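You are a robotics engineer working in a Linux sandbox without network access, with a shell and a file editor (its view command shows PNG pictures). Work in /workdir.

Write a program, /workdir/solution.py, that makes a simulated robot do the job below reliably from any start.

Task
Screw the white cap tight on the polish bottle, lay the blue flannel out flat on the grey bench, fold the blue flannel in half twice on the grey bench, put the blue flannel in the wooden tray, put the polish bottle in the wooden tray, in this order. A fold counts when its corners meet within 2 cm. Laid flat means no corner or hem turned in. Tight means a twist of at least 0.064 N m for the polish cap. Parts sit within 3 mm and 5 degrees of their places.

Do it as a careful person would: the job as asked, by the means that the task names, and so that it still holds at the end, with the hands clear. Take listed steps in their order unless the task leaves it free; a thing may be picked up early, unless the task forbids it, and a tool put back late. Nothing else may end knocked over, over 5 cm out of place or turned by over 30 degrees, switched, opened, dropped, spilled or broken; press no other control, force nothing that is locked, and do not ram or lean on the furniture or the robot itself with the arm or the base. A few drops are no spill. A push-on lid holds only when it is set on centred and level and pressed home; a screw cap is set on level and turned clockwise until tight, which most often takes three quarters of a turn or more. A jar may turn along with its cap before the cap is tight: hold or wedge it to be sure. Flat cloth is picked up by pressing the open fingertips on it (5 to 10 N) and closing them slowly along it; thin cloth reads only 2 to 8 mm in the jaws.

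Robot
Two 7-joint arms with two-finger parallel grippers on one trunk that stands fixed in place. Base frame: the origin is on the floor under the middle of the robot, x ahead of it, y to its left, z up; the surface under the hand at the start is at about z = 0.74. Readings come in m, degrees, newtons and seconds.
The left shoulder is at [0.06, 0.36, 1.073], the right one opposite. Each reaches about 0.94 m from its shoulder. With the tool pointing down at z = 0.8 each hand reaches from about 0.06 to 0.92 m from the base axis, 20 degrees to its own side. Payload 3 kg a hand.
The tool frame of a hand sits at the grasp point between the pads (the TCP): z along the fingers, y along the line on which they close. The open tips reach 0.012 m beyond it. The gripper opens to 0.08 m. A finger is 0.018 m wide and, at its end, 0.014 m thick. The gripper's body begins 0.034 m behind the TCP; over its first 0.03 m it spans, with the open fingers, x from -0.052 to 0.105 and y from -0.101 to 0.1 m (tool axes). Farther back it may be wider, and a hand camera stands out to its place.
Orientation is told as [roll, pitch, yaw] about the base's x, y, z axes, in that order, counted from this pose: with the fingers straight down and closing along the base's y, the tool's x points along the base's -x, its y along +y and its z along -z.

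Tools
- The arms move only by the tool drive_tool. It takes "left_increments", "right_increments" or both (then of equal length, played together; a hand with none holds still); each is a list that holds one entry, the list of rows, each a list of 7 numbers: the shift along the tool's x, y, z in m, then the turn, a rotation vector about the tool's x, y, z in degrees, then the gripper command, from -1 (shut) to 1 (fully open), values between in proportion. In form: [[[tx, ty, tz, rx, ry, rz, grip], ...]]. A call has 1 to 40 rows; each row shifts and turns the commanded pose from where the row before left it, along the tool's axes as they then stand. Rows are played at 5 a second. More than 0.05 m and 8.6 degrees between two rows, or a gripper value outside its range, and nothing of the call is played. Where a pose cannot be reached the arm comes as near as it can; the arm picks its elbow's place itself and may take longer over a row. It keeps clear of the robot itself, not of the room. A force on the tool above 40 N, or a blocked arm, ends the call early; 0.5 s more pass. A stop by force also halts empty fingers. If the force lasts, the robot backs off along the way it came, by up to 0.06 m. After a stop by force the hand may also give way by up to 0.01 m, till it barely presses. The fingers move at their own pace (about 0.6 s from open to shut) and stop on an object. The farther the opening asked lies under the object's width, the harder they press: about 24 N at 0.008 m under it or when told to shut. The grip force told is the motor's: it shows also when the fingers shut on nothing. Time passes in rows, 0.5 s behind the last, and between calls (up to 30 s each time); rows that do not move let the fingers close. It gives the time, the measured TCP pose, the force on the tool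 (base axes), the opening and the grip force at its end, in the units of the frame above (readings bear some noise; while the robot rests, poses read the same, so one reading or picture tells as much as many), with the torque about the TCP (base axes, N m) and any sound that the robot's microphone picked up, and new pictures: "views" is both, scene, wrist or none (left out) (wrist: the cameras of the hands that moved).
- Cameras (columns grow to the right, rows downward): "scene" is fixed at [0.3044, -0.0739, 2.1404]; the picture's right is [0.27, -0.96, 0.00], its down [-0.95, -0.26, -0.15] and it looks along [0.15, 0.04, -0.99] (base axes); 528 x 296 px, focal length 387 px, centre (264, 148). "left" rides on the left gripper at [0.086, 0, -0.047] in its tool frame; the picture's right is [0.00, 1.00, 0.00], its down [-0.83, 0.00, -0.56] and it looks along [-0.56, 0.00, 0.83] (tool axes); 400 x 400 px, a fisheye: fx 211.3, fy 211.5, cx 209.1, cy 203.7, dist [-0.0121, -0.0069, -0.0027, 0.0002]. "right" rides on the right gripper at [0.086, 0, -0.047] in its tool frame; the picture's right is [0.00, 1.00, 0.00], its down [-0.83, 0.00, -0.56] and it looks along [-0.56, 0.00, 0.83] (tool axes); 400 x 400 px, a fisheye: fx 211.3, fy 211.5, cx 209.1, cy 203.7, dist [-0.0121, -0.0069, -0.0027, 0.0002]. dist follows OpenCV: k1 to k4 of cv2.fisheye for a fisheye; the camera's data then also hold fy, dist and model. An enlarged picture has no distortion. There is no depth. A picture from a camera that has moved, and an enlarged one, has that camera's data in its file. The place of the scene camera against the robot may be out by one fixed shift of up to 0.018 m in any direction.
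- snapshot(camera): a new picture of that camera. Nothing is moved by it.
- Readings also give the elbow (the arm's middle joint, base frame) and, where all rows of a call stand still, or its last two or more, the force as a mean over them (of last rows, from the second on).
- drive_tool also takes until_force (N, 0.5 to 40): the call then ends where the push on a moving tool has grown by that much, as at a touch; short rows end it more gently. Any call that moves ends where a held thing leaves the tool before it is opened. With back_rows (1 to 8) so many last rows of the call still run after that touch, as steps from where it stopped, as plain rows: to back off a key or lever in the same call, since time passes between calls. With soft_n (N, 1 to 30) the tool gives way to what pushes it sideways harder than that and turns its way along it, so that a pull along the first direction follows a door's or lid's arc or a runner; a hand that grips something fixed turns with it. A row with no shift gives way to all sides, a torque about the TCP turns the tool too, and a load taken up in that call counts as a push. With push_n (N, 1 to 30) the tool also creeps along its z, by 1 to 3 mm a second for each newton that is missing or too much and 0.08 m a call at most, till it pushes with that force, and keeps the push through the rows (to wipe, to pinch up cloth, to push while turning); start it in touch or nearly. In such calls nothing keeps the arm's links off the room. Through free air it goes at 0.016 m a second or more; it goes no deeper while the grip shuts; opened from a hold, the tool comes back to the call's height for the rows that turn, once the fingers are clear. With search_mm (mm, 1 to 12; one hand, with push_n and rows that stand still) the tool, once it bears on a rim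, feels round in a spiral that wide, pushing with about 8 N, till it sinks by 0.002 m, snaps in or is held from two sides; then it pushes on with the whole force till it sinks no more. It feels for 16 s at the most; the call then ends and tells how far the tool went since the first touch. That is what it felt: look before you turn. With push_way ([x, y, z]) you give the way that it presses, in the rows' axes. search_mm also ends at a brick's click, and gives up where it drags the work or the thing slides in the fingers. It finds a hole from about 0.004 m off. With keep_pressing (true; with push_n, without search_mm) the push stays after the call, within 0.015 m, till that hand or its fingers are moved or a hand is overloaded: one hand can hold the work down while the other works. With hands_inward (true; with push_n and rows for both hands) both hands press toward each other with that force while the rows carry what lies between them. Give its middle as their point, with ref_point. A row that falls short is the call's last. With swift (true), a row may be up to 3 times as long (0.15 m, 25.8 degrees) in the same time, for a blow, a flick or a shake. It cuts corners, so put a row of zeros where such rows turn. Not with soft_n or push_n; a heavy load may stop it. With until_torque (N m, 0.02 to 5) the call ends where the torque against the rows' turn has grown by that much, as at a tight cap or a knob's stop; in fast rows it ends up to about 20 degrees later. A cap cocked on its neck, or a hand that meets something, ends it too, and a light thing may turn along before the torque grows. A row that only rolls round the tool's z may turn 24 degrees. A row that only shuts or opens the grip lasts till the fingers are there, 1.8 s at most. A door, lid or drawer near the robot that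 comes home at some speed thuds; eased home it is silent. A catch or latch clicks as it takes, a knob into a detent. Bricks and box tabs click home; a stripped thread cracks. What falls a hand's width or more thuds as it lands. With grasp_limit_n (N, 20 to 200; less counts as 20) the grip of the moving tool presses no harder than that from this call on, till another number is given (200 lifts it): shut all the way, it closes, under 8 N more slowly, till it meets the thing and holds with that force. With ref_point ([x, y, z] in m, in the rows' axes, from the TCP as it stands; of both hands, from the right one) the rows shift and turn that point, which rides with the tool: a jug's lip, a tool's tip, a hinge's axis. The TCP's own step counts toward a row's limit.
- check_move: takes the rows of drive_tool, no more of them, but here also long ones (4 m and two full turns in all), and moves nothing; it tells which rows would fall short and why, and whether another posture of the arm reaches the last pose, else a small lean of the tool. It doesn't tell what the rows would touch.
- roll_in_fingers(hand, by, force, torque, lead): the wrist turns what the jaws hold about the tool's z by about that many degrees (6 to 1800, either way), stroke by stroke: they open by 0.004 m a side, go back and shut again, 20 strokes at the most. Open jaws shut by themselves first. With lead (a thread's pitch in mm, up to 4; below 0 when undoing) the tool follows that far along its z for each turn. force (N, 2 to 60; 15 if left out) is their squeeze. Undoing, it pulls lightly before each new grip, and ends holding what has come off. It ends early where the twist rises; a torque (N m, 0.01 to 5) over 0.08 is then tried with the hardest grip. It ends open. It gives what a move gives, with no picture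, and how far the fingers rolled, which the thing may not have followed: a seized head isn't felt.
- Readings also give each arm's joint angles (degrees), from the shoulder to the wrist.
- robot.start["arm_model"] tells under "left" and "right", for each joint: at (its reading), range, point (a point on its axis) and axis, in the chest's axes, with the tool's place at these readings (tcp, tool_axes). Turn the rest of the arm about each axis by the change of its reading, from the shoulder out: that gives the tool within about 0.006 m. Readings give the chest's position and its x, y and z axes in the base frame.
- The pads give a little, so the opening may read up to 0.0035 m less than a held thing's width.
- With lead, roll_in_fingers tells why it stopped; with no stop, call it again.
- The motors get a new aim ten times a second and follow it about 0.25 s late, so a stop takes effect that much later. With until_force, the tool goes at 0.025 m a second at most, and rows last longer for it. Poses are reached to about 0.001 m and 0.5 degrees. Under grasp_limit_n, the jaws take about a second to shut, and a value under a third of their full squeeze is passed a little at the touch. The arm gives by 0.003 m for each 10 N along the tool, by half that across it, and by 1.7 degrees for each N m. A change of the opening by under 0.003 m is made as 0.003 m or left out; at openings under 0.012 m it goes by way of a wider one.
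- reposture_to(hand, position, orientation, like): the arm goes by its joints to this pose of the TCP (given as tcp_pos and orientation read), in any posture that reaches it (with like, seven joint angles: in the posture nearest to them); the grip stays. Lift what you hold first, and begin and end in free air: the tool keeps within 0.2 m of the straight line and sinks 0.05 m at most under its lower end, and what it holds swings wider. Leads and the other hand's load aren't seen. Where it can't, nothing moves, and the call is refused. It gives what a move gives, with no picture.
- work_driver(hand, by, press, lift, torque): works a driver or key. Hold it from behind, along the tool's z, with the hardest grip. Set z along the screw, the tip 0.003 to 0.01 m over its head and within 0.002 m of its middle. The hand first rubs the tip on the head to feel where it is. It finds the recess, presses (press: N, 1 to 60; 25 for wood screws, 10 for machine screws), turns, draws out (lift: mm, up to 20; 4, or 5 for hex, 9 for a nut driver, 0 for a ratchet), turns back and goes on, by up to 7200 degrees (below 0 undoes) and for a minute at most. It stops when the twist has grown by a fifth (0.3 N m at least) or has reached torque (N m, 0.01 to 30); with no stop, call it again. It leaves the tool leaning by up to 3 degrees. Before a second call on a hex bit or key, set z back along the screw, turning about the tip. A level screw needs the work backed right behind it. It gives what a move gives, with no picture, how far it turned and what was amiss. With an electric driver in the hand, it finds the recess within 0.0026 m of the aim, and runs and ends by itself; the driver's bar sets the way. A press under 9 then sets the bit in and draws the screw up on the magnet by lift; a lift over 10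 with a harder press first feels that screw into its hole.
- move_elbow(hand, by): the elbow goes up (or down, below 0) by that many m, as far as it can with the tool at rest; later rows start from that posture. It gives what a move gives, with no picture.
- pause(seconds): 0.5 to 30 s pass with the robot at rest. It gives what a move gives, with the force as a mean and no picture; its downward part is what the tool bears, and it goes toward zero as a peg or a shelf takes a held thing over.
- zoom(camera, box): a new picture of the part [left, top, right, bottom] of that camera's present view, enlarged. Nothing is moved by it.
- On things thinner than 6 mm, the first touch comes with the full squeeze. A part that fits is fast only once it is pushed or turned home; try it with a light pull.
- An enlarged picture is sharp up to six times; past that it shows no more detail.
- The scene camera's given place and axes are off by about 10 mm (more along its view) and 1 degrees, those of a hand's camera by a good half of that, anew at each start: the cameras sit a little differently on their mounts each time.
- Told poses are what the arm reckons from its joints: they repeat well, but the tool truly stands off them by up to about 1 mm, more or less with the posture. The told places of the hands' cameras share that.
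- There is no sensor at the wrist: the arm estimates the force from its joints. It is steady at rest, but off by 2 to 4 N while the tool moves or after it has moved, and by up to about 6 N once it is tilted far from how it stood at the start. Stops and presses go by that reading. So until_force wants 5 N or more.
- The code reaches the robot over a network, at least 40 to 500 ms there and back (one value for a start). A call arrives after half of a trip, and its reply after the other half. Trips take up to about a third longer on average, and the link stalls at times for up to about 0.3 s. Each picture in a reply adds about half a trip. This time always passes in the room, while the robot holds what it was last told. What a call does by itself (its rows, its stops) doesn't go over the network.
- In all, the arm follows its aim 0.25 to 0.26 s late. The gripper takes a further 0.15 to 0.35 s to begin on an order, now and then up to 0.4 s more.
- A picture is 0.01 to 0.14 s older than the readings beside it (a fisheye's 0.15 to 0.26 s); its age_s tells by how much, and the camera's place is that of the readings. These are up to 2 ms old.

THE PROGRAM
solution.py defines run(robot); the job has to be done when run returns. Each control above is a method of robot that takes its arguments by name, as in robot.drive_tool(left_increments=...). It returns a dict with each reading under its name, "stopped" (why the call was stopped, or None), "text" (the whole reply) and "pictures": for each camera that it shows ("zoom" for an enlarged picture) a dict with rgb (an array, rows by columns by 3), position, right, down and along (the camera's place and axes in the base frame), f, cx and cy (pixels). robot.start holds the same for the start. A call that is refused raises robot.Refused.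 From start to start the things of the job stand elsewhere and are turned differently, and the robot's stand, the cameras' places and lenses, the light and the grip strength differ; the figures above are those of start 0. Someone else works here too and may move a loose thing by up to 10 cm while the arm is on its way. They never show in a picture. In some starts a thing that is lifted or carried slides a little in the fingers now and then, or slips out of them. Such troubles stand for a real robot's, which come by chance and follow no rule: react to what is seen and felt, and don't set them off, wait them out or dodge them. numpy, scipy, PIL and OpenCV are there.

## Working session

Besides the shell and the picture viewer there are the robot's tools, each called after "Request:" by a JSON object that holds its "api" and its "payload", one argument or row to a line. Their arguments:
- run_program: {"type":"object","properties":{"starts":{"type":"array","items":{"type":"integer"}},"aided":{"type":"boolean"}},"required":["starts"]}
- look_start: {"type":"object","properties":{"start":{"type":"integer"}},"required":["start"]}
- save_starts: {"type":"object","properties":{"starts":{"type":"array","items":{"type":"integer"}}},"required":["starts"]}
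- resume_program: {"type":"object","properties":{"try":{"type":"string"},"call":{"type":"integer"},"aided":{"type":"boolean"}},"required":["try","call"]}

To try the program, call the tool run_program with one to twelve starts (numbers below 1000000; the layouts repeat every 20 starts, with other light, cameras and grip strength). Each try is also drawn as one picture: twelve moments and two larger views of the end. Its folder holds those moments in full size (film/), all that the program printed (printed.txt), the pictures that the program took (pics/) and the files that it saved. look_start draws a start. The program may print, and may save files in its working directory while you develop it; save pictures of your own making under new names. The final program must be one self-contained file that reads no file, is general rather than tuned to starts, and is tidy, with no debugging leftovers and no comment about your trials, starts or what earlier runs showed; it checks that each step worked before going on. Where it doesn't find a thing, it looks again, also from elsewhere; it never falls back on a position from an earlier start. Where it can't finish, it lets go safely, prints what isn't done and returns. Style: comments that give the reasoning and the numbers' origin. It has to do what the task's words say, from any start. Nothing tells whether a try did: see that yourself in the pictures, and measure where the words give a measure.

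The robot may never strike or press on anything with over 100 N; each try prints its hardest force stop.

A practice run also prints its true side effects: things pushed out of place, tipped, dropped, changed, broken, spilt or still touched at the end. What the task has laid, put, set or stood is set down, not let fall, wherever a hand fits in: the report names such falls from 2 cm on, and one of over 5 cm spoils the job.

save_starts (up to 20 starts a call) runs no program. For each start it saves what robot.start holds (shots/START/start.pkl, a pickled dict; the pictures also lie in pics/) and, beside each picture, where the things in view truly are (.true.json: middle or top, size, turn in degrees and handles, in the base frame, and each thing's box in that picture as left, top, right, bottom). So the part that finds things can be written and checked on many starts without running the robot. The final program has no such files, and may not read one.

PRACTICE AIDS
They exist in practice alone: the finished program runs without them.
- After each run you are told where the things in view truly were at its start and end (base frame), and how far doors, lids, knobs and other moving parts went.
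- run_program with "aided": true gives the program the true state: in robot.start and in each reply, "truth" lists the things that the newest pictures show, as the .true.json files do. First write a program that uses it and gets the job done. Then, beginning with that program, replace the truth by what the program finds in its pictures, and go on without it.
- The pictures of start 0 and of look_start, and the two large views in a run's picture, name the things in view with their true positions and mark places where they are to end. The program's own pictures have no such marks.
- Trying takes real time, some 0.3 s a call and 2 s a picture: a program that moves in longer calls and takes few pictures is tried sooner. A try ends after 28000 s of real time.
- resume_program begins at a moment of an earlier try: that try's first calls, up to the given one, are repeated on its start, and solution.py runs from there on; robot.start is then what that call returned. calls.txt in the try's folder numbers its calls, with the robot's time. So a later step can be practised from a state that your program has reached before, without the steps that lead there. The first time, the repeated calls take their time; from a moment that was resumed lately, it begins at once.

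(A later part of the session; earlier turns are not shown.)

```bash
cd /workdir; sed -n 300,560p src/c_cloth.py; cat dev/hook.py dev/site0.py dev/box.py dev/exp.py dev/mk.sh
```

```text
        self.middle, self.radius = np.array([end - depth / 2 + 0.03, (y[LEFT] + y[RIGHT]) / 2]), 0.27

    def rub(self, hand, start, end):
        """Drags the top ply from one place to another under the shut fingertips."""
        arms = self.arms
        yaw = fitting_yaw(hand, start, bearing(outward(hand, start)), 0)
        leans = [reaching(hand, pose(xy, BENCH + TIPS, yaw), 25) for xy in (start, end)]
        if any(lean is None for lean in leans):
            raise Failed("a corner of the flannel is out of reach")
        q = pose(start, 0.768, yaw, max((r[4:] for r in leans), key=np.linalg.norm))
        arms.must({hand: [(moved(arms.pose[hand], z=max(arms.pose[hand][2], CLEAR)), 0.0), moved(q, z=CLEAR)]})
        self.press(hand, q)
        arms.go({hand: [None, moved(arms.pose[hand], end - start)]}, step=0.005, push_n=5)
        arms.must({hand: [moved(arms.pose[hand], z=HOVER)]}, look=True)

    def draw_out(self, sheet):
        """Pulls out a wrinkle by the corner whose two sides fall shortest."""
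        sides = np.roll(sheet.corners, -1, 0) - sheet.corners
        missing = np.maximum([SHORT, LONG, SHORT, LONG] - np.linalg.norm(sides, axis=1), 0)
        stretched = sides * (missing / np.linalg.norm(sides, axis=1))[:, None]
        pulls = np.roll(stretched, 1, 0) - stretched
        k = 2 + np.linalg.norm(pulls[2:], axis=1).argmax()
        start = sheet.corners[k] + (0.016 + sheet.gaps[k]) * unit(sheet.middle - sheet.corners[k])
        self.rub(RIGHT, start, start + 1.2 * pulls[k])

    def draw_on(self, sheet, by):
        """Slides the flannel farther onto the bench under the open fingertips, at its far hem."""
        arms = self.arms
        start = sheet.corners[2:].mean(0) - 0.022 * sheet.ahead
        q = pose(start, 0.768, 0)
        lean = reaching(RIGHT, moved(q, (by, 0), z=BENCH + TIPS), way=np.array([1.0, 0]))[4:]
        arms.must({RIGHT: [(moved(q, z=CLEAR, lean=lean), 0.08)]}, turn=8.4)
        self.press(RIGHT, moved(q, lean=lean))
        arms.go({RIGHT: [None, moved(arms.pose[RIGHT], (by, 0))]}, step=0.008, push_n=7)
        arms.must({RIGHT: [moved(arms.pose[RIGHT], z=HOVER)]})

    def spread(self, tries=8):
        """Lays the flannel flat with its long sides pointing away. Returns it as a Sheet."""
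        mended, tried, laid = 0, [], False
        for _ in range(tries):
            outline = self.look()
            cloth('look')  # DEV
            sheet = Sheet(outline)
            print('# sheet', _r([sheet.length, sheet.width, sheet.dent]), _r(sheet.gaps), _r(sheet.points, 0), _r(sheet.corners))  # DEV
            # a corner that has only slid inward keeps its point; one that is turned in is cut off straight
            tucked = np.any((sheet.gaps > 0.011) & (sheet.points > 148)) or sheet.gaps.max() > 0.03
            slack = np.array([LONG - sheet.length, SHORT - sheet.width])
            whole = not tucked and -0.012 < slack.min() and slack.max() < 0.035 and sheet.dent < 0.015
            short_of = self.site.front + 0.015 + LONG - sheet.corners[2:, 0].min()
            try:
                if laid and short_of > 0.008 and abs(slack[1]) < 0.02 and sheet.length > 0.17:
                    laid = False
                    self.draw_on(sheet, short_of + 0.005)
                elif whole and slack.max() < 0.01 and sheet.dent < 0.01:
                    return sheet
                elif whole and mended < 2:
                    mended += 1
                    self.draw_out(sheet)
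                else:
                    a, b = self.choose_pair(outline, tried)
                    mended, laid = 0, in_reach(LEFT, pose(a.tip + (INSET + SPAN / 2) * a.way, 0.752, 0))
                    if laid:
                        tried += [a.tip, b.tip]
                        self.hang_and_lay(a, b)
                    else:
                        self.bring_near(a)
            except Failed as trouble:
                print('# trouble', trouble)  # DEV
                self.let_go()
        raise Failed("the flannel is not laid flat")

    # ------------------------------------------------------------ folding

    def measure(self, sheet):
        """Two more looks, one from beside the last and one turned round, tell how the camera
        is tilted and turned on its mount, and so the corners' places to about a millimetre."""
        yaw = self.arms.pose[RIGHT][3]
        views = [(self.picture, sheet.corners)]
        to_body = np.sign(heading(yaw + 90) @ (SHOULDER[RIGHT][:2] + [0.45, 0] - sheet.middle))
        turned = yaw + 180 * np.sign(bearing(outward(RIGHT, sheet.middle)) + 45 - yaw)
        for yaw, aside in ((yaw, 0.17 * to_body), (turned, 0)):
            corners = Sheet(self.look(yaw, aside)).corners
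            views.append((self.picture, corners))
        error, corners, misfit = fit_mount(self.eyes.pads[RIGHT], views)
        C = cloth('flat')[:, :2]; C = C[np.argsort([(bearing(p - C.mean(0)) - 90) % 360 for p in C])]  # DEV
        keep('views', self.eyes.pads[RIGHT], views)  # DEV
        print('# mount', _r(1000 * error, 1), round(misfit, 1), _r(1000 * (corners - C), 0))  # DEV
        self.eyes.error[RIGHT] = error
        sheet.place(corners)

    def abreast(self, start, xy, z, turn, leans, back=0):
        """Poses for both hands that keep the line they hold as taut as at `start`: with its middle
        at xy, turned by `turn`, and with the hands leaning apart so that the arms keep clear."""
        gap = (start[LEFT] - start[RIGHT])[:2]
        half = heading(bearing(gap) + turn) * np.linalg.norm(gap) / 2
        return {h: pose(xy + SIDE[h] * half, z, start[h][3] + turn, (-back, -SIDE[h] * lean))
                for h, lean in zip(HANDS, leans)}

    def carry(self, stages, step, over=RIM):
        """Takes both hands through the stages, and checks that they still hold the flannel."""
        paths = {h: [reaching(h, stage[h]) for stage in stages] for h in HANDS}
        if any(q is None for path in paths.values() for q in path):
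            raise Failed("the fold is out of reach")
        self.arms.must({h: [kept_over(q, 0.004 + (over if h == LEFT else BENCH)) for q in path]
                        for h, path in paths.items()}, step=step, turn=6, look=True)
        cloth('carry')  # DEV
        self.check_held()

    def fold_once(self, sheet):
        """Pinches up the middle line at both hems, lifts it till the halves hang together, turns
        it, and lays them down with the fold beside the tray."""
        arms, site = self.arms, self.site
        self.measure(sheet)
        near_left, near_right, far_right, far_left = sheet.corners
        ends = {LEFT: near_left + unit(far_left - near_left) * (LONG / 2 - V['lback']),
                RIGHT: near_right + unit(far_right - near_right) * (LONG / 2 - V['rback'])}
        across = unit(ends[LEFT] - ends[RIGHT])
        spans = {LEFT: V['lspan'], RIGHT: V['rspan']}
        grasp = {h: pose(ends[h] - SIDE[h] * across * 0.016, BENCH + TIPS, bearing(across) - 180 * (h == LEFT))
                 for h in HANDS}
        grasp[LEFT] = reaching(LEFT, grasp[LEFT], 21, -across)
        if grasp[LEFT] is None:
            raise Failed("the flannel lies out of the left hand's reach")
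        arms.must({h: [(moved(grasp[h], z=0.95), spans[h]), moved(grasp[h], z=0.80), moved(grasp[h], z=0.763)]
                   for h in HANDS}, turn=8.4)
        for hand in HANDS:
            arms.go({hand: [moved(grasp[hand], z=0.748)]}, step=0.002, until_force=5)
        for hand in (RIGHT, LEFT):
            self.stroke(hand, np.zeros(2), 0.0, 7)
        arms.must({h: [moved(arms.pose[h], up=0.012)] for h in HANDS})
        self.check_held()
        # The left hand ends in front of the right one.
        start, drop, drag = dict(arms.pose), LONG / 2, 0.1
        middle, turn = (start[LEFT] + start[RIGHT])[:2] / 2, wrap(176 - bearing(across))
        end, way = np.array([site.fold_from + SHORT / 2, site.left - 0.03]), heading(176 - 90)
        top, up, down = BENCH + drop, np.array([45, 15]), np.array([11, 9])
        while drag > 0.03 and any(reaching(h, q, 12) is None for h, q in
                                  self.abreast(start, end - way * (drop + drag), top, turn, up).items()):
            drag -= 0.005
        begin = end - way * (drop + drag)
        self.carry([self.abreast(start, middle + (begin - middle) * k, top + 0.025, turn * k, (15 + 30 * k, 15))
                    for k in (0, 0.25, 0.5, 0.75, 1)], 0.025)
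        # A shallow start sweeps the hems back; the last stretch draws out whatever has turned under.
        self.carry([self.abreast(start, begin + way * gone, z, turn, up + (down - up) * k) for gone, z, k in [
            (0, top, 0), (0.15 * drop + 0.65 * drag, top - 0.28 * drop, 0.2),
            (0.7 * drop + 0.65 * drag, top - 0.7 * drop, 0.7), (drop + 0.7 * drag, 0.78, 1),
            (drop + drag, 0.765, 1)]], 0.018)
        arms.must({h: [(None, 0.03)] * 3 + [moved(arms.pose[h], z=CLEAR)] for h in HANDS})
        self.middle, self.radius = end - way * drop / 2, 0.21

    def fold_again(self, sheet):
        """Pinches up the middle line of both plies, and draws the hanging halves onto the bench
        over its front edge, which combs all four plies taut."""
        arms, site, left = self.arms, self.site, sheet.left
        edge = edge_along(sheet.outline, sheet.corners[1:3].mean(0) + 0.03 * left + V['off'] * sheet.ahead, -left)
        fold = edge_along(sheet.outline, sheet.corners[[0, 3]].mean(0) - 0.03 * left, left)
        grasp = {RIGHT: pose(edge + 0.02 * left, BENCH + TIPS, bearing(left) - 180),
                 LEFT: reaching(LEFT, pose(fold - 0.022 * left, BENCH + TIPS, bearing(left) - 180, -10 * left), 15, -left)}
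        if grasp[LEFT] is None:
            raise Failed("the flannel lies out of the left hand's reach")
        for hand, lean in ((RIGHT, 25 * left), (LEFT, None)):
            # only the jaws' full width raises a ridge high enough to take in the lower ply
            arms.must({hand: [(moved(grasp[hand], SIDE[hand] * 0.06 * left, z=CLEAR), 0.08),
                              moved(grasp[hand], z=0.80)]}, turn=8.4)
            self.press(hand, moved(grasp[hand], z=0.77))
            self.stroke(hand, np.zeros(2), 0.0, 7)
            arms.must({hand: [moved(arms.pose[hand], up=0.015, lean=lean)]}, look=True)
            cloth('pinch')  # DEV
        self.check_held()
        start, leans = dict(arms.pose), (13, 25)
        middle, gap = (start[LEFT] + start[RIGHT])[:2] / 2, (start[LEFT] - start[RIGHT])[:2]
        turn, x = wrap(90 - bearing(gap)), max(site.front - 0.025, 0.235)
        y = site.left - 0.13
        self.carry([self.abreast(start, middle, 0.91, 0, leans), self.abreast(start, (x, y), 0.91, turn, leans)], 0.025)
        end = site.front + SHORT / 2 + 0.015
        self.carry([self.abreast(start, (x, y), z, turn, leans, V['blean']) for x, z in [
            (x, V['zhang']), (site.front + 0.01, V['zedge']), (site.front + 0.06, V['zdrag']), (end, V['zdrag'])]], 0.015, BENCH)
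        # The rear finger stays put as the jaws open, and then tips the fold forward.
        here = dict(arms.pose)
        arms.must({h: [(moved(here[h], (0.005 * k, 0)), 0.01 * k) for k in (1, 2, 3)] + [None] * 2
                   + [moved(here[h], (0.06, 0), up=0.004), moved(here[h], (0.07, 0), z=CLEAR)] for h in HANDS}, step=0.012)
        self.middle, self.radius = np.array([end - 0.04, y]), 0.15

    def slide(self, sheet, middle, turn):
        """Slides and turns the folded flannel under the open fingertips: the plies grip each
        other better than the bench, so they move as one."""
        arms = self.arms
        yaw = fitting_yaw(RIGHT, sheet.middle, bearing(sheet.ahead) - 90, -90)
        yaw = yaw + 180 if yaw is None else yaw
        q = pose(sheet.middle, 0.775, yaw)
        arms.must({RIGHT: [(moved(arms.pose[RIGHT], z=max(arms.pose[RIGHT][2], CLEAR)), 0.08), moved(q, z=CLEAR)]}, turn=8.4)
        self.press(RIGHT, q)
        here = arms.pose[RIGHT]
        # it turns where its corners, 0.126 from its middle, stay clear of the tray and on the bench
        free = np.array([max(here[0], self.site.front + 0.13), min(here[1], self.site.left - 0.13)])
        arms.go({RIGHT: [None, pose(free, here[2], yaw), pose(free, here[2], yaw + turn), pose(middle, here[2], yaw + turn)]},
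                step=0.01, turn=5, push_n=4)
        arms.must({RIGHT: [moved(arms.pose[RIGHT], z=CLEAR)]})
        self.middle = middle

    def scoop(self, hand, edge, inward, yaw, span, tilt):
        """Grasps all plies at an edge. One fingertip stands on the cloth; the other, tilted down
        onto the bench 0.005 m outside, sweeps the edge up against it. Returns the edge's place."""
        arms = self.arms
        sine = np.sin(np.radians(tilt))
        z = BENCH + TIPS + (span / 2 + 0.014) * sine
        offset = inward * (span / 2 - 0.005 - TIPS * sine)
        above = pose(edge + offset, 0.83, yaw, inward * tilt)
        here = arms.pose[hand]
        arms.must({hand: [(moved(here, z=max(here[2], CLEAR)), span), moved(above, z=max(CLEAR, min(here[2], 0.93))),
                          above]}, turn=8.4, look=True)
        outline = self.close_look(hand, edge, BENCH + 0.004)
        edge = edge_along(outline, edge + 0.03 * inward, -inward)
        q = pose(edge + offset, z, yaw, inward * tilt)
        arms.must({hand: [moved(q, up=0.04), moved(q, up=0.018)]})
        arms.go({hand: [moved(q, up=-0.008)]}, step=0.002, until_force=5)
        here, count = arms.pose[hand], int(span / 0.004)
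        sweep = [(moved(here, inward * span / 2 * k / count, up=-span / 2 * sine * k / count), span * (1 - k / count))
                 for k in range(count + 1)]
        arms.go({hand: [None] * 2 + sweep + [None] * 2}, push_n=7)
        arms.must({hand: [moved(arms.pose[hand], up=0.02, lean=(0, 0))]}, look=True)
        cloth('scoop')  # DEV
        return edge

    def into_tray(self, sheet):
        """Draws the folded flannel over the tray's rim by its fold, into the tray's near end."""
        arms, tray = self.arms, self.site.tray
        room = TRAY / 2 - 0.005
        along = -(room[0] - sheet.width / 2 - 0.018)
        self.slide(sheet, tray.at(along, -TRAY[1] / 2 - 0.04 - sheet.length / 2), wrap(bearing(tray.across) - bearing(sheet.ahead)))
        sheet = Sheet(self.look())
        cloth('slid')  # DEV
        edge = edge_along(sheet.outline, sheet.middle, sheet.left)
        end = tray.at(along, room[1] - 0.025)
        hand = min(HANDS, key=lambda h: max(stretch(h, pose(xy, BENCH + TIPS, 0)) for xy in (edge, end)))
        self.park(OTHER[hand])
        edge = self.scoop(hand, edge, -sheet.left, bearing(sheet.ahead), 0.055, 6.5)
        here = arms.pose[hand]
        held = (edge - here[:2]) @ sheet.left
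        print('# transfer', hand, held, _r(end))  # DEV
        end = pose(end - held * tray.across, 0.77, bearing(tray.along))
        way = (end - here)[:2]
        arms.must({hand: [moved(here, 0.08 * way, z=V['zt']), moved(end, -0.55 * way, z=V['zt'])]}, step=0.012, look=True)
        cloth('half')  # DEV
        arms.must({hand: [moved(end, -0.3 * way, z=0.785), end]}, step=0.012, look=True)
        cloth('down')  # DEV
        arms.must({hand: [(moved(end, tray.across * 0.02 * k / 4), 0.036 * k / 4) for k in range(1, 5)] + [None] * 2
                   + [moved(end, tray.across * 0.02, z=CLEAR)]}, step=0.02)
        self.middle, self.radius = tray.at(along, 0), 0.15

import time as _time, pickle as _pickle, os as _os, sys as _sys
_L=[]; _D=[]; TRUTH={}
def print(*a):
    _L.append(" ".join(str(x) for x in a)); open("log.txt","w").write("\n".join(_L)+"\n")
def _r(v,n=3): return np.round(np.asarray(v,float),n).tolist()
def _see(r):
    for t in r.get('truth') or []: TRUTH[t['name']]=t
def cloth(tag=''):
    f=TRUTH.get('blue flannel')
    if not f: return None
    C=np.array(f['own_corners'])
    print('S',tag,C.tolist(),f['lies_open'],f['top_z'],'sides',[round(float(np.linalg.norm(C[i]-C[(i+1)%4])),3) for i in range(4)]); return C
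def keep(tag,*things):
    _D.append((tag,things,dict(TRUTH))); _pickle.dump(_D,open('keep.pkl','wb'))
class Spy:
    def __init__(s,robot): s.r=robot; s.start=robot.start; s.Refused=robot.Refused; s.n=0; s.t=robot.start.get('time_s',0); _see(robot.start)
    def __getattr__(s,name):
        def call(**kw):
            t0=_time.time(); r=getattr(s.r,name)(**kw); s.n+=1; _see(r)
            for k,p in (r.get('pictures') or {}).items(): cv2.imwrite('c%03d_%s.jpg'%(s.n,k),p['rgb'][:,:,::-1],[1,92])
            f=_sys._getframe(1)
            while f.f_code.co_name in('go','must','can'): f=f.f_back
            tag='%d %s:%s'%(s.n,f.f_code.co_name,f.f_lineno)
            ex=' | '.join(l for l in r['text'].split('\n') if not l.startswith(('left_','right_','chest','time_s','left joints','right joints','stopped','stops so far')))
            if name=='check_move': print(tag,'check',ex[:200])
            elif 'time_s' in r and 'left_tcp_pos' in r:
                hs=[h for h in HANDS if h+'_increments' in kw or kw.get('hand')==h] or HANDS
                print(tag,'t%.0f+%.1f(%.0f)'%(r['time_s'],r['time_s']-s.t,_time.time()-t0),*['%s%s%s w%.1f F%s'%(h[0],_r(r[h+'_tcp_pos']),np.round(r[h+'_orientation']).astype(int).tolist(),1000*r[h+'_width'],np.round(r[h+'_contact_force']).astype(int).tolist()) for h in hs],(r['stopped'] or '')[:110],ex[:220]); s.t=r['time_s']
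            return r
        return call
class Site0:
    def __init__(s):
        b=TRUTH['grey bench']['top']; t=TRUTH['care tray']; s.front=b[0]-.435; s.right=b[1]-.71
        s.tray=Tray(t['top'][:2],t['yaw']+90); s.left=s.tray.right-0.02
        s.flannel=np.array(TRUTH['blue flannel']['centre'][:2])
        x=s.tray.middle[0]-0.16-0.14
        while x>0.3 and reaching(LEFT,pose((x+SHORT,s.left-0.06),0.77,0),22) is None: x-=0.005
        s.fold_from=max(s.front+0.02,0.36,x)
def begin(robot):
    robot=Spy(robot); arms=Arms(robot); eyes=Eyes(arms); eyes.calibrate(); print('cal',{h:_r(1000*e,1) for h,e in eyes.error.items()},eyes.white)
    site=Site0(); return arms,eyes,site,Flannel(arms,eyes,site)
import re as _re
START=int((_re.findall(r"start(\d+)",_os.getcwd()) or [0])[-1])
V={}
def sandbox(robot):
    robot=Spy(robot); arms=Arms(robot); eyes=Eyes(arms)
    eyes.error={LEFT:np.array([-1.0,2.9,-3.3,3.3,-1.0,-3.9])*1e-3,RIGHT:np.array([-9.3,-3.0,4.7,2.4,-3.3,0.5])*1e-3}
    eyes.white={LEFT:np.array([0.0132,-0.0419]),RIGHT:np.array([-0.0011,-0.0221])}
    class S: pass
    s=S(); s.front=0.26; s.right=-0.642; s.tray=Tray((0.544,-0.04),-3); s.left=s.tray.right-0.02; s.flannel=np.array([0.51,-0.30]); s.fold_from=0.36
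    return arms,eyes,s,Flannel(arms,eyes,s)
def inspect(F,tag,points,yaw):
    for p in points:
        F.arms.must({RIGHT:[(moved(F.arms.pose[RIGHT],z=max(F.arms.pose[RIGHT][2],0.9)),0.08),pose(p+0.02*heading(yaw),0.88,yaw)]},turn=8.4,look=True)
        pic=F.eyes.picture(RIGHT); keep(tag,p,pic,F.eyes.enlarged(RIGHT,pic,p,0.045),F.eyes.white[RIGHT])
def report(F,tag):
    sheet=Sheet(F.look()); cloth(tag); print('# sheet', _r([sheet.length, sheet.width, sheet.dent]), _r(sheet.gaps), _r(sheet.corners)); return sheet
def jog(F,tip,way,depth,span,hand=RIGHT):
    arms=F.arms
    yaw=fitting_yaw(hand,tip,bearing(way)+180,arms.pose[hand][3])
    if yaw is None: yaw=fitting_yaw(hand,tip,bearing(way),arms.pose[hand][3])
    q=pose(tip+way*(span/2-0.009-0.012),0.765,yaw)
    arms.must({hand:[(moved(arms.pose[hand],z=max(CLEAR,arms.pose[hand][2])),span),moved(q,z=CLEAR)]},turn=8.4)
    F.press(hand,q)
    here=arms.pose[hand]
    arms.go({hand:[None,moved(here,way*(0.012+depth))]},step=0.004,push_n=3,look=True); cloth('jogged')
    arms.go({hand:[moved(arms.pose[hand],-way*0.012,up=0.003),moved(here,z=0.84)]},step=0.02,look=True); cloth('jog')
def run(robot):
    arms,eyes,site,F=begin(robot); v=(START//20)%12
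    V.update(off=0,zhang=0.80,zedge=0.772,zdrag=0.764,zt=0.812,lback=0,rback=0.009,lspan=0.052,rspan=[0.036,0.046,0.07][v%3],blean=[0,20][v//3%2])
    print('# variant',V['rspan'],V['blean'])
    try:
        F.fold_once(F.spread(6))
        sheet=report(F,'fold1'); inspect(F,'one',sheet.corners[1:3],-90); F.fold_again(sheet); sheet=report(F,'fold2')
        inspect(F,'two',sheet.corners[1:2],-100+bearing(outward(RIGHT,sheet.corners[1])))
        F.into_tray(sheet); report(F,'tray')
    except Failed as e: print('FAILED',e)
cd /workdir; cat src/a_motion.py src/b_vision.py src/c_cloth.py dev/hook.py dev/site0.py dev/box.py dev/exp.py > solution.py; python3 -c "import ast;ast.parse(open('solution.py').read())"
python3 dev/names.py solution.py
```

```bash
cd /workdir; python3 dev/st.py '040*' 'flat|fold|carry|tray|slid|pinch' 'variant|trouble' | cut -c1-200; cat dev/st.py dev/keeps.py dev/pm.py
```

```text
== 040_start730
  # variant 0.036 0
 flat    0.99 top11 z9,1,7,3 sides 312 394 311 384 w34.0
 carry   0.1 top223 z34,44,11,36 0-3 (11,-8) 1-2 (11,-9) w2.7 w2.6
 carry   0.5 top29 z18,3,5,9 0-3 (14,-10) 1-2 (14,23) w2.7 w2.6
 fold1   0.52 top19 z18,3,5,9 0-3 (14,-11) 1-2 (14,23) w29.6
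 pinch   0.43 top49 z6,7,4,1 (14,-9) (232,-12) (225,-28) at (390,-399) MAX 232 w7.0
 pinch   0.38 top49 z15,6,5,7 (12,-8) (243,-6) (239,-23) at (386,-381) MAX 243 w6.1
 carry   0.09 top188 z57,47,41,43 (-11,-8) (50,4) (28,-14) at (219,-398) MAX 62 w6.1 w6.1
 carry   0.21 top44 z13,1,1,3 (13,-13) (20,-4) (9,-11) at (312,-403) MAX 20 w6.1 w4.9
 fold2   0.25 top25 z20,1,4,10 (19,-9) (18,-4) (5,-10) at (324,-405) MAX 23 w29.9
 slid    0.25 top28 z20,1,4,10 (21,2) (13,2) (7,-7) at (452,-385) MAX 23 w80.1
 tray    0.29 top44 z34,1,3,24 (9,11) (69,-91) (63,-93) at (424,-137) MAX 122 w36.0
== 040_start749
  # variant 0.046 0
 flat    0.99 top12 z1,1,7,2 sides 312 391 308 386 w80.0
 carry   0.1 top225 z36,46,11,35 0-3 (3,-2) 1-2 (9,-14) w2.2 w2.2
 carry   0.5 top29 z1,3,5,1 0-3 (13,-15) 1-2 (17,26) w2.2 w2.2
 fold1   0.51 top18 z1,3,5,1 0-3 (13,-15) 1-2 (16,26) w30.2
 pinch   0.42 top52 z1,4,3,1 (17,-11) (225,-6) (207,-24) at (446,-330) MAX 225 w4.7
 pinch   0.37 top53 z1,3,3,1 (15,-15) (237,-9) (222,-31) at (440,-310) MAX 237 w3.2
 carry   0.09 top193 z52,37,32,36 (4,-18) (26,1) (13,-11) at (322,-317) MAX 32 w3.2 w4.7
 carry   0.22 top52 z1,1,1,1 (20,-18) (19,71) (8,41) at (404,-327) MAX 89 w3.2 w4.7
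 fold2   0.26 top34 z1,1,1,1 (19,-19) (22,69) (11,38) at (415,-320) MAX 88 w29.5
== 040_start778
  # variant 0.07 0
 flat    0.99 top8 z1,1,6,5 sides 310 390 304 392 w79.8
 carry   0.11 top231 z37,61,26,35 0-3 (3,-5) 1-2 (-13,-41) w2.8 w3.2
 carry   0.48 top39 z2,2,6,1 0-3 (7,-9) 1-2 (7,34) w2.8 w3.2
  80 park:657 t213+1.3(1) l[0.435, -0.125, 0.896][-11, 0, -4] w29.7 F[0, (row 1: the arm would meet the other arm; short by 0.008 m and 0.0 degrees)
  FAILED a pose was out of reach
== 040_start785
  # variant 0.036 20
 flat    0.96 top19 z2,1,1,1 sides 311 390 307 378 w0.0
 carry   0.12 top225 z40,54,11,36 0-3 (-4,-2) 1-2 (-1,-38) w2.3 w1.6
 carry   0.49 top29 z6,2,3,1 0-3 (0,-11) 1-2 (6,16) w2.3 w1.7
 fold1   0.5 top23 z6,2,2,1 0-3 (0,-11) 1-2 (6,14) w29.6
 pinch   0.43 top53 z1,3,1,1 (14,-15) (244,-28) (239,-38) at (371,-192) MAX 245 w4.2
 pinch   0.39 top56 z2,3,1,1 0-3 (11,-17) 1-2 (3,11) w4.2
 carry   0.08 top194 z34,32,30,16 (-8,-26) (23,-16) (23,-25) at (219,-182) MAX 36 w4.2 w4.2
 carry   0.23 top48 z5,1,1,1 (18,-23) (30,-5) (33,-26) at (288,-194) MAX 42 w4.2 w4.2
 fold2   0.27 top21 z9,1,1,3 (17,-23) (28,-7) (30,-28) at (290,-193) MAX 41 w30.2
== 040_start803
  # variant 0.046 20
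 flat    0.99 top11 z1,1,7,1 sides 313 391 300 387 w79.5
 carry   0.11 top223 z34,43,10,37 0-3 (-5,-2) 1-2 (10,-14) w2.5 w2.2
 carry   0.49 top29 z12,3,4,9 0-3 (6,-17) 1-2 (15,21) w2.5 w2.2
 fold1   0.51 top18 z10,3,4,8 0-3 (7,-17) 1-2 (15,21) w30.2
 pinch   0.43 top53 z7,3,2,6 (15,-15) (237,-14) (223,-30) at (457,-255) MAX 237 w4.5
 pinch   0.39 top55 z17,3,3,14 (13,-17) (242,-14) (230,-33) at (457,-240) MAX 242 w3.9
 carry   0.09 top192 z39,43,41,31 (0,-12) (36,4) (35,-20) at (381,-252) MAX 41 w3.9 w4.5
 carry   0.23 top48 z3,1,2,4 (19,-21) (19,0) (18,-18) at (445,-259) MAX 28 w3.9 w4.5
 fold2   0.26 top29 z6,1,3,8 (17,-22) (20,-4) (16,-20) at (446,-255) MAX 27 w30.2
== 040_start834
  # variant 0.07 20
 flat    0.98 top13 z1,1,7,2 sides 312 391 303 387 w34.4
 carry   0.1 top232 z33,64,30,35 0-3 (6,-2) 1-2 (0,-46) w3.0 w3.0
 carry   0.48 top38 z9,3,2,1 0-3 (8,-12) 1-2 (13,21) w3.0 w3.0
 fold1   0.51 top29 z8,3,3,1 0-3 (8,-13) 1-2 (13,20) w30.0
 pinch   0.44 top53 z3,4,2,1 (19,-13) (244,-4) (229,-19) at (384,-324) MAX 244 w4.1
 pinch   0.39 top55 z5,3,1,1 0-3 (17,-16) 1-2 (13,19) w4.4
 carry   0.08 top191 z43,37,45,19 (0,-23) (20,-7) (7,-29) at (214,-312) MAX 39 w4.4 w4.1
 carry   0.23 top47 z5,1,4,1 (22,-26) (29,-13) (30,-28) at (288,-314) MAX 41 w4.4 w4.4
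 fold2   0.27 top21 z6,1,5,6 (24,-27) (29,-15) (30,-30) at (290,-313) MAX 42 w29.6
== 040_start847
  # variant 0.036 0
 flat    0.99 top10 z1,1,6,1 sides 311 391 303 388 w34.3
  FAILED the flannel is not in both hands
== 040_start862
  # variant 0.046 0
  # trouble stopped in row 2 (left hand): the force on the tool passed its limit at 40 N (the readings are from after the stop); the commanded pose is now the mea
  # trouble stopped in row 2 (left hand): the force on the tool passed its limit at 40 N (the readings are from after the stop); the commanded pose is now the mea
  FAILED the flannel is not laid flat
== 040_start897
  # variant 0.07 0
 flat    0.98 top19 z1,1,6,5 sides 311 393 309 383 w34.2
 carry   0.11 top225 z34,46,51,57 0-3 (-5,-55) 1-2 (1,-4) w3.0 w2.7
 carry   0.47 top38 z1,1,1,1 0-3 (-1,-26) 1-2 (1,-20) w3.0 w2.7
 fold1   0.49 top31 z1,1,1,1 0-3 (-2,-26) 1-2 (1,-20) w29.6
 pinch   0.45 top53 z1,1,1,1 0-3 (9,-28) 1-2 (-10,-21) w2.7
 pinch   0.41 top55 z1,1,1,1 0-3 (4,-28) 1-2 (-7,-22) w3.8
 carry   0.08 top193 z39,44,28,39 (7,-24) (41,-35) (22,-1) at (206,-355) MAX 54 w3.8 w2.7
 carry   0.23 top48 z1,1,1,3 (7,-35) (16,-13) (-1,4) at (303,-365) MAX 39 w3.8 w2.7
 fold2   0.27 top24 z1,1,1,2 (6,-35) (16,-14) (-1,4) at (305,-365) MAX 39 w29.6
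 slid    0.28 top13 z1,1,1,2 (34,6) (15,12) (-4,-1) at (664,-351) MAX 38 w79.4
 tray    0.28 top26 z8,6,9,10 (37,19) (27,-1) (-3,-2) at (681,-119) MAX 45 w36.1
== 040_start901
  # variant 0.036 20
  FAILED the flannel is not laid flat
== 040_start932
  # variant 0.046 20
 flat    0.99 top19 z1,1,7,2 sides 314 393 305 376 w79.8
 carry   0.08 top225 z35,44,26,39 0-3 (-10,0) 1-2 (-14,-25) w3.0 w2.3
 carry   0.49 top28 z9,9,6,1 0-3 (-2,-10) 1-2 (4,10) w3.0 w2.3
 fold1   0.5 top20 z9,9,6,1 0-3 (-2,-10) 1-2 (4,10) w30.1
 pinch   0.43 top50 z6,9,6,1 (5,-11) (235,-20) (231,-28) at (451,-352) MAX 235 w3.9
 pinch   0.39 top51 z9,9,8,1 0-3 (9,-14) 1-2 (3,9) w4.1
 carry   0.09 top193 z37,40,33,9 (-11,-29) (27,-30) (17,-10) at (368,-322) MAX 50 w4.1 w3.9
 carry   0.25 top45 z1,1,1,1 (32,-32) (116,18) (31,2) at (423,-338) MAX 117 w4.1 w3.9
 fold2   0.27 top26 z1,1,1,1 (31,-31) (116,19) (31,3) at (427,-339) MAX 117 w30.4
 slid    0.27 top23 z1,1,1,1 (28,33) (-26,105) (-4,25) at (803,-331) MAX 108 w80.0
 tray    0.26 top31 z9,6,6,17 (24,39) (-4,14) (23,15) at (792,-83) MAX 46 w35.4
== 040_start956
  # variant 0.07 20
  FAILED the flannel is not laid flat
# compact summary: corner offsets (mm) from their mean, and the largest distance
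import sys,glob,re,numpy as np,ast
for f in sorted(glob.glob('/workdir/runs/'+sys.argv[1]+'/log.txt'),key=lambda f:int(f.split('start')[-1].split('/')[0])):
    print('==',f.split('/')[-2]); L=open(f).read().split('\n')
    for i,l in enumerate(L):
        m=re.match(r'S (\w+) (\[\[.*\]\]) (\S+) (\S+)',l)
        if m and re.match(sys.argv[2],m[1]):
            C=np.array(ast.literal_eval(m[2]))*1000; D=np.linalg.norm(C[:,None]-C[None],axis=-1); v=lambda d:'(%d,%d)'%tuple(np.round(d[:2]))
            if float(m[3])>0.7: s='sides %d %d %d %d'%(D[0,1],D[1,2],D[2,3],D[3,0])
            elif D.max()>250: s='0-3 %s 1-2 %s'%(v(C[0]-C[3]),v(C[1]-C[2]))
            else: s=' '.join(v(c-C[3]) for c in C[:3])+' at %s MAX %d'%(v(C[3]),D.max())
            print(' %-7s %s top%d z%s %s'%(m[1],m[3],1000*float(m[4])-740,','.join('%d'%z for z in C[:,2]-739.5),s),*re.findall(r' (w\d+\.\d)',L[i-1]))
        elif l.startswith(('FAILED',)) or (l.startswith('#') and len(sys.argv)>3 and re.search(sys.argv[3],l)): print(' ',l[:160])
        elif 'out of reach,' in l or 'above 40' in l: print(' ',l[:70], l[l.find('(row'):][:90])
import sys; sys.path.insert(0,'/workdir/dev')
import pickle,glob,cv2,numpy as np; from mont import mont
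cols=int(sys.argv[1]); size=int(sys.argv[2]); tags=sys.argv[3].split(','); ims=[];L=[]
for pat in sys.argv[4:]:
  sl=slice(None)
  if '@' in pat: pat,s=pat.split('@'); sl=eval('np.s_['+s+']')
  for f in sorted(glob.glob('/workdir/runs/'+pat+'/keep.pkl')):
    for k,(tag,th,T) in [e for e in enumerate(pickle.load(open(f,'rb'))) if e[1][0] in tags][sl]:
        rgb,org,out=th[:3]; g=th[3] if len(th)>3 else 0.001; im=rgb[:,:,::-1].copy(); H,W=im.shape[:2]
        im=np.ascontiguousarray(im.transpose(1,0,2)[::-1,::-1]); sc=size/max(H,W); im=cv2.resize(im,None,fx=sc,fy=sc,interpolation=cv2.INTER_AREA if sc<1 else cv2.INTER_CUBIC)
        px=lambda p:(int((H-(p[1]-org[1])/g)*sc),int((W-(p[0]-org[0])/g)*sc))
        if out is not None:
            for p in out[::8]: cv2.circle(im,px(p),0,(0,255,255),1)
        if 'blue flannel' in T:
            for i,p in enumerate(T['blue flannel']['own_corners']): cv2.circle(im,px(p),3,(0,0,255),1); cv2.putText(im,str(i),tuple(np.add(px(p),(-14+7*i,14))),0,0.33,(0,0,255))
        ims.append(im);L.append(f.split('/')[-2].replace('start','')+' %d %s'%(k,tag)+(' %.2f'%T['blue flannel']['lies_open'] if 'blue flannel' in T else ''))
mont(ims,'/workdir/dev/m.png',cols,1,L)
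# montage of wrist pictures taken by calls whose log line matches a pattern
import sys; sys.path.insert(0,'/workdir/dev')
import glob,re,cv2,os,numpy as np; from mont import mont
cols=int(sys.argv[1]); sc=float(sys.argv[2]); pat=sys.argv[3]; crop=eval('np.s_['+sys.argv[4]+']'); ims=[];L=[]
for g in sys.argv[5:]:
  sl=slice(None)
  if '@' in g: g,s=g.split('@'); sl=eval('np.s_['+s+']')
  for f in sorted(glob.glob('/workdir/runs/'+g+'/log.txt')):
    d=os.path.dirname(f); got=[]
    for l in open(f):
        m=re.match(r'(\d+) (\S+)',l)
        if m and re.search(pat,l):
            for p in sorted(glob.glob(d+'/c%03d_*.jpg'%int(m[1]))): got.append((p,m[1]))
    for p,n in got[sl]:
        ims.append(cv2.resize(cv2.imread(p)[crop],None,fx=sc,fy=sc,interpolation=cv2.INTER_CUBIC)); L.append(d.split('start')[-1]+' '+os.path.basename(p)[1:6])
mont(ims,'/workdir/dev/m.png',cols,1,L)
```

```bash
cd /workdir; ls runs | tr '\n' ' '; cat dev/exp_fold_conv.py; cat dev/exp030.py; ls runs/040_start730 | head -80 | tr '\n' ' '
```

```text
002_start0 003_start0 004_start0 005_start0 006_start0 007_start0 008_start0 009_start0 010_start9 011_start20 011_start21 011_start22 011_start23 011_start24 011_start25 011_start26 011_start27 011_start28 011_start29 012_start12 012_start14 012_start18 012_start2 012_start5 012_start9 013_start12 013_start14 013_start18 013_start2 013_start5 013_start9 015_start109 015_start29 015_start49 015_start69 015_start89 015_start9 016_start9 017_start49 018_start109 019_start0 020_start114 020_start34 020_start48 020_start5 020_start75 020_start85 021_start29 021_start49 021_start9 022_start109 022_start14 022_start29 022_start54 022_start69 022_start94 023_start109 023_start14 023_start29 023_start54 023_start69 023_start94 024_start28 024_start48 024_start8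 025_start114 025_start14 025_start34 025_start54 025_start74 025_start94 026_start114 026_start134 026_start14 026_start154 026_start174 026_start194 026_start214 026_start234 026_start34 026_start54 026_start74 026_start94 027_start114 027_start134 027_start14 027_start154 027_start174 027_start194 027_start214 027_start234 027_start34 027_start54 027_start74 027_start94 028_start114 028_start134 028_start14 028_start154 028_start174 028_start194 028_start214 028_start234 028_start34 028_start54 028_start74 028_start94 029_start114 029_start134 029_start14 029_start154 029_start174 029_start194 029_start214 029_start234 029_start34 029_start54 029_start74 029_start94 030_start0 030_start11 030_start12 030_start15 030_start16 030_start17 030_start19 030_start2 030_start3 030_start4 030_start6 030_start8 031_start113 031_start134 031_start158 031_start164 031_start197 031_start209 031_start234 031_start27 031_start3 031_start49 031_start70 031_start92 032_start249 032_start274 032_start290 032_start307 032_start324 032_start353 032_start378 032_start392 032_start403 032_start437 032_start456 032_start465 033_start249 033_start274 033_start290 033_start307 033_start324 033_start353 033_start378 033_start392 033_start403 033_start437 033_start456 033_start465 034_start494 034_start517 034_start525 034_start544 034_start567 034_start590 034_start613 034_start626 034_start655 034_start661 034_start682 034_start700 035_start290 036_start290 037_start290 038_start290 039_start290 040_start730 040_start749 040_start778 040_start785 040_start803 040_start834 040_start847 040_start862 040_start897 040_start901 040_start932 040_start956 def fold_exp(F,corners,v):
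    arms=F.arms
    N={LEFT:corners[0],RIGHT:corners[1]}; T={LEFT:corners[3],RIGHT:corners[2]}
    u=unit(corners[3].tip+corners[2].tip-corners[0].tip-corners[1].tip); w=np.array([-u[1],u[0]])
    H={}
    H[RIGHT]=F.take(RIGHT,N[RIGHT],(90,0))
    if not H[RIGHT]: return
    H[LEFT]=F.take(LEFT,N[LEFT],(0,-90) if H[RIGHT].twist else (-90,0))
    if not H[LEFT]: return
    C=cloth('pinched')
    P={h:arms.pose[h].copy() for h in HANDS}
    zend,short,pitch,wipe=[(0.785,0.0,0,0),(0.80,0.0,0,0),(0.775,0.0,0,0.05),(0.79,0.01,30,0),(0.785,0.0,0,0.05),(0.79,0.0,45,0)][v]
    Q={}
    for h in HANDS:
        off=P[h][:2]-N[h].tip; Q[h]=T[h].tip-(off@u+short)*u+(off@w)*w
    path=[(0.25,0.86),(0.5,0.895),(0.75,0.86),(0.93,zend+0.02),(1,zend)]
    def E(h,xy,z,s=1): 
        q=pose(xy,z,P[h][3],-u*pitch*s*(h==RIGHT)); return reaching(h,q,30) if h==LEFT else q
    arms.must({h:[E(h,P[h][:2]+s*(Q[h]-P[h][:2]),z,s) for s,z in path] for h in HANDS},step=0.025,look=True); cloth('held')
    arms.must({h:[(None,0.04)]*3 for h in HANDS},look=True); cloth('opened')
    if wipe: arms.go({h:[E(h,Q[h]+0.005*u,0.768),E(h,Q[h]+wipe*u,0.768)] for h in HANDS},step=0.015)
    arms.must({h:[moved(arms.pose[h],0.01*u,z=0.88)] for h in HANDS})
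    F.middle=F.middle+0.09*u; F.radius=0.21; F.look(); C=cloth('fold1')
def run(robot):
    arms,eyes,site,F=begin(robot)
    try:
        corners=F.spread(3)
        fold_exp(F,corners,(START//20)%6)
    except Failed as e: print('FAILED',e)
def rel():
    c=TRUTH['polish cap']; b=TRUTH['polish bottle']
    print('S cap',c['centre'],c['foot_top_z'],'bot',b['centre'],b['yaw'],b['tilt'],'rel',(c['yaw']-b['yaw'])%360)
def run(robot):
    robot=Spy(robot); arms=Arms(robot); eyes=Eyes(arms); pics=eyes.calibrate(); keep('over',pics,eyes.white)
    t=np.array(TRUTH['care tray']['top'][:2]); b=np.array(TRUTH['polish bottle']['centre'][:2])
    robot.snapshot(camera='scene')
    try:
        H=RIGHT if t[1]<-0.05 else LEFT; O=LEFT if H==RIGHT else RIGHT
        arms.must({O:[pose(PARK[O],1.0,0)]}); keep('tray',eyes.survey(H,t,0.2),eyes.white[H])
        c=np.array(TRUTH['polish cap']['centre'][:2]) if 'polish cap' in TRUTH else None
        if c is None: return
        H=max(HANDS,key=lambda h:min(min(d-0.30,0.78-d) for d in (np.linalg.norm(p-SHOULDER[h][:2]) for p in (b,c)))); O=LEFT if H==RIGHT else RIGHT
        arms.must({O:[pose(PARK[O],1.0,0)]})
        yaw=fitting_yaw(H,c,bearing(b-c),0); yaw=yaw if yaw is not None else bearing(b-c)+25*np.sign(-bearing(b-c))
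        print('# hand',H,'dist',np.linalg.norm(b-c),yaw)
        arms.must({H:[(pose(c,0.95,yaw),0.06),pose(c,0.84,yaw)]},look=True); keep('cap',eyes.picture(H),eyes.white[H],arms.pose[H])
        if not arms.go({H:[pose(c,0.80,yaw)]},until_force=5,look=True): return
        keep('cap',eyes.picture(H),eyes.white[H],arms.pose[H])
        arms.must({H:[(None,0.046)]})
        if not arms.go({H:[pose(c,0.755,yaw)]},step=0.005,until_force=6): return
        arms.must({H:[(None,0.0)]}); arms.must({H:[moved(arms.pose[H],z=0.89)]},step=0.03)
        az=bearing(outward(H,b)); y0=az+(105 if H==LEFT else 195)
        arms.must({H:[moved(arms.pose[H],yaw=y0)]},turn=20)
        arms.must({H:[pose(b,0.89,y0)]},look=True); keep('neck',eyes.picture(H),eyes.white[H],arms.pose[H])
        b=np.array(TRUTH['polish bottle']['centre'][:2])
        arms.must({H:[pose(b,0.875,y0),pose(b,0.862,y0)]},step=0.01)
        arms.go({H:[None]*3},push_n=10,search_mm=3); robot.snapshot(camera='scene'); rel()
        for k,(push,by) in enumerate([(12,290),(12,290),(12,290),(30,60),(30,60)]):
            if k:
                arms.must({H:[(None,0.04)]}); arms.must({H:[moved(arms.pose[H],up=0.003)]}); p=arms.pose[H]
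                arms.must({H:[moved(p,yaw=y0)]},turn=20); arms.must({H:[pose(p[:2],0.8475,y0)]}); arms.must({H:[(None,0.0)]})
            p=arms.pose[H]
            arms.go({H:[None]*(2 if push<20 else 5)+[moved(p,yaw=y0-by)]},turn=20 if push<20 else 10,push_n=push,look=True); rel()
            print('# torque',arms.reply[H+'_ft_torque'])
        arms.must({H:[(None,0.04)]}); p=arms.pose[H]; arms.must({H:[pose(p[:2],0.875,p[3]),(None,0.0)]}); arms.go({H:[moved(arms.pose[H],z=0.85)]},step=0.002,until_force=5)
        arms.must({H:[(moved(arms.pose[H],z=0.89),0.07)]},look=True); keep('capped',eyes.picture(H),eyes.white[H],arms.pose[H]); rel()
        arms.must({H:[pose((0.44,SIDE[H]*0.2-0.05),1.10,0)],O:[pose((0.44,SIDE[O]*0.2-0.05),1.10,0)]},look=True); keep('over2',{h:eyes.picture(h) for h in HANDS},eyes.white)
    except Failed as e: print('FAILED',e)
c001_left.jpg c001_right.jpg c002_left.jpg c002_right.jpg c003_left.jpg c003_right.jpg c004_left.jpg c004_right.jpg c005_left.jpg c005_right.jpg c006_left.jpg c006_right.jpg c008_right.jpg c009_zoom.jpg c011_right.jpg c022_right.jpg c023_zoom.jpg c025_right.jpg c034_left.jpg c052_right.jpg c053_zoom.jpg c054_right.jpg c055_zoom.jpg c056_right.jpg c057_zoom.jpg c064_left.jpg c064_right.jpg c065_left.jpg c065_right.jpg c068_right.jpg c069_zoom.jpg c070_right.jpg c071_zoom.jpg c072_right.jpg c073_zoom.jpg c078_right.jpg c083_left.jpg c084_left.jpg c084_right.jpg c085_left.jpg c085_right.jpg c088_right.jpg c089_zoom.jpg c090_right.jpg c091_zoom.jpg c097_right.jpg c098_zoom.jpg c099_right.jpg c103_right.jpg c104_right.jpg c105_right.jpg c107_right.jpg c108_zoom.jpg calls.txt film film.png keep.pkl log.txt pics printed.txt solution.py 
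```

```bash
cd /workdir; python3 dev/keeps.py 5 300 look '040_start730@-3:' '040_start803@-2:' '040_start785@-2:' '040_start834@-2:' '040_start897@-4:' '040_start749@-2:'
```

```text
(no output)
```

View /workdir/dev/m.png

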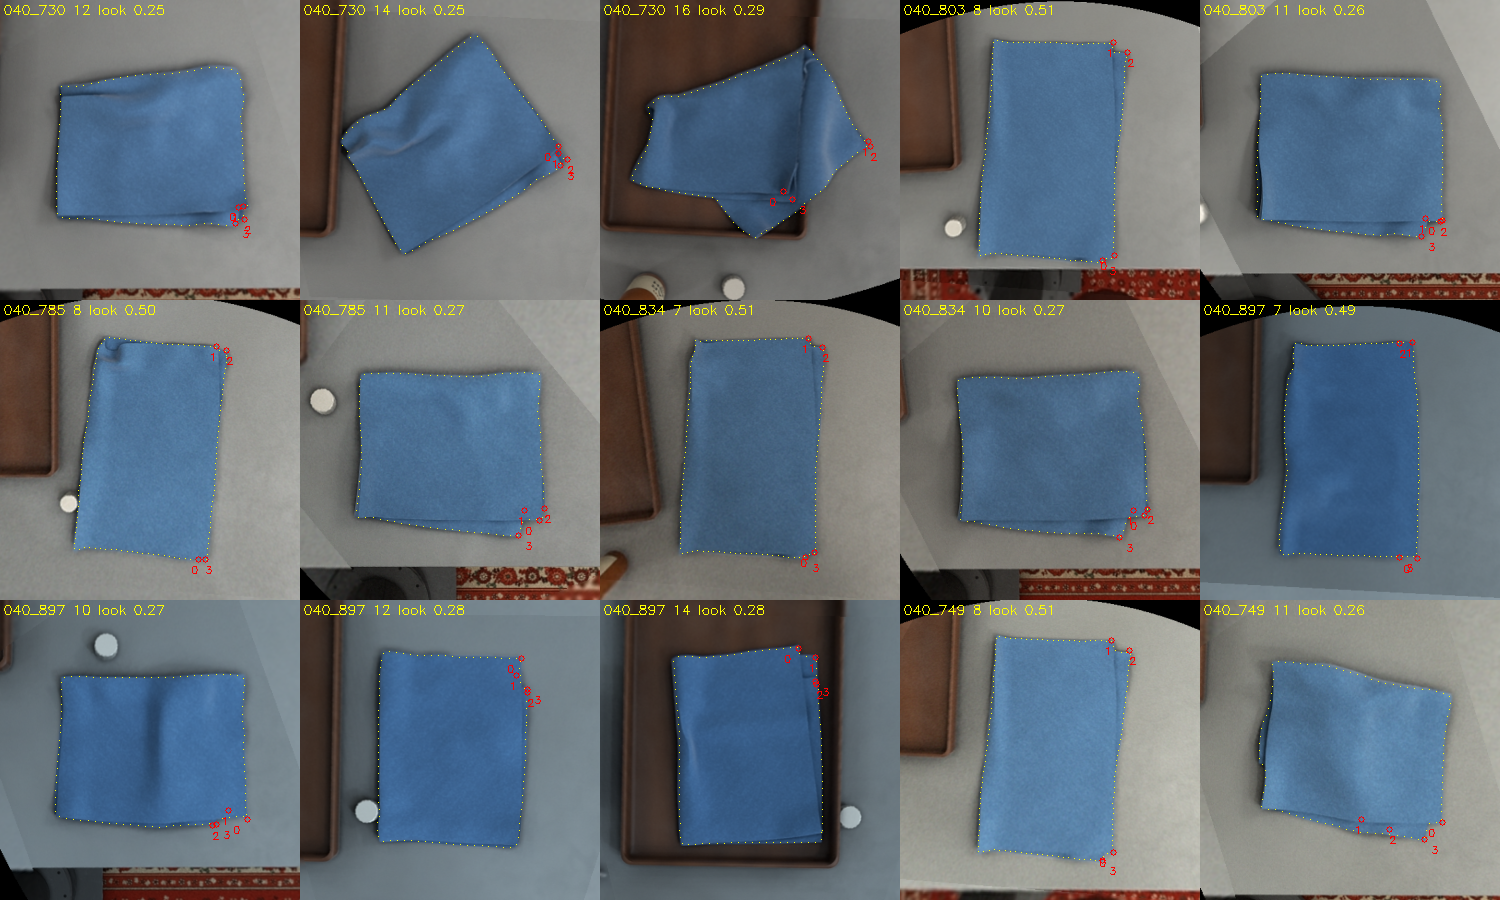

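```bash
cd /workdir; for r in 015 016 017 018 019 020 021 022 023 024 025 026 027 028 029; do d=$(ls -d runs/${r}_* | head -1); echo "$r $(grep -o '^S [a-z0-9]*' $d/log.txt 2>/dev/null | awk '{print $2}' | uniq | tr '\n' ' ' | cut -c1-200)"; done; python3 dev/st.py '021*' 'held|opened|fold|pinched' | cut -c1-160;  python3 dev/st.py '022*' 'held|opened|fold|pinched' | cut -c1-160
```

```text
015 dragged flat fold1 fold2 
016 start held opened fold1 
017 start held opened fold1 
018 start held opened fold1 
019 
020 look  
021 
022 look  flat pinched 
023 look  flat pinched hang hang2 laid released fold1 pinched 
024 
025 look  look hang hang2 laid released fold1 hang 
026 look  look hang fold1 along hang fold2 scoop hang fold3 
027 look  flat hang fold1 scoop 
028 look  edge  edge flat hang fold1 
029 look  pinched  pinched before flat hang fold1 scoop down open 
== 021_start9
== 021_start29
== 021_start49
== 022_start14
  20 park:430 t40+0.8(1) l[0.498, -0.199, 0.863][0, 0, -131] w33.6 F[0,  (row 1: the arm would meet the other arm; short by 0.032 m and 0.0 degrees)
  FAILED a pose was out of reach
== 022_start29
 pinched 0.25 top61 z1,1,6,5 (-115,-116) (-22,-144) (65,-239) at (593,-189) MAX 247 w2.9
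  31 mid_pinch:657 t85+4.7(19) l[0.551, -0.154, 0.904][0, 0, -128] w59.7 (row 14: the arm would meet the other arm; short by 0.032 m and 0.0 degrees)
  FAILED a pose was out of reach
== 022_start54
  21 park:430 t46+0.9(1) l[0.494, -0.196, 0.867][0, 0, -129] w34.4 F[-2, (row 1: the arm would meet the other arm; short by 0.028 m and 0.0 degrees)
  FAILED a pose was out of reach
== 022_start69
  23 park:430 t46+0.8(1) l[0.551, -0.213, 0.868][0, 0, -130] w34.1 F[-2, (row 1: the arm would meet the other arm; short by 0.027 m and 0.0 degrees)
  FAILED a pose was out of reach
== 022_start94
  21 park:430 t42+0.9(1) l[0.494, -0.198, 0.871][0, 0, -130] w34.3 F[0,  (row 1: the arm would meet the other arm; short by 0.023 m and 0.0 degrees)
  FAILED a pose was out of reach
== 022_start109
 pinched 0.24 top53 z1,1,17,5 (-114,-112) (-18,-140) (94,-226) at (592,-193) MAX 245 w3.1
  31 mid_pinch:657 t88+5.0(21) l[0.564, -0.18, 0.898][0, 0, -126] w50.3  (row 14: the arm would meet the other arm; short by 0.027 m and 0.0 degrees)
  FAILED a pose was out of reach
```

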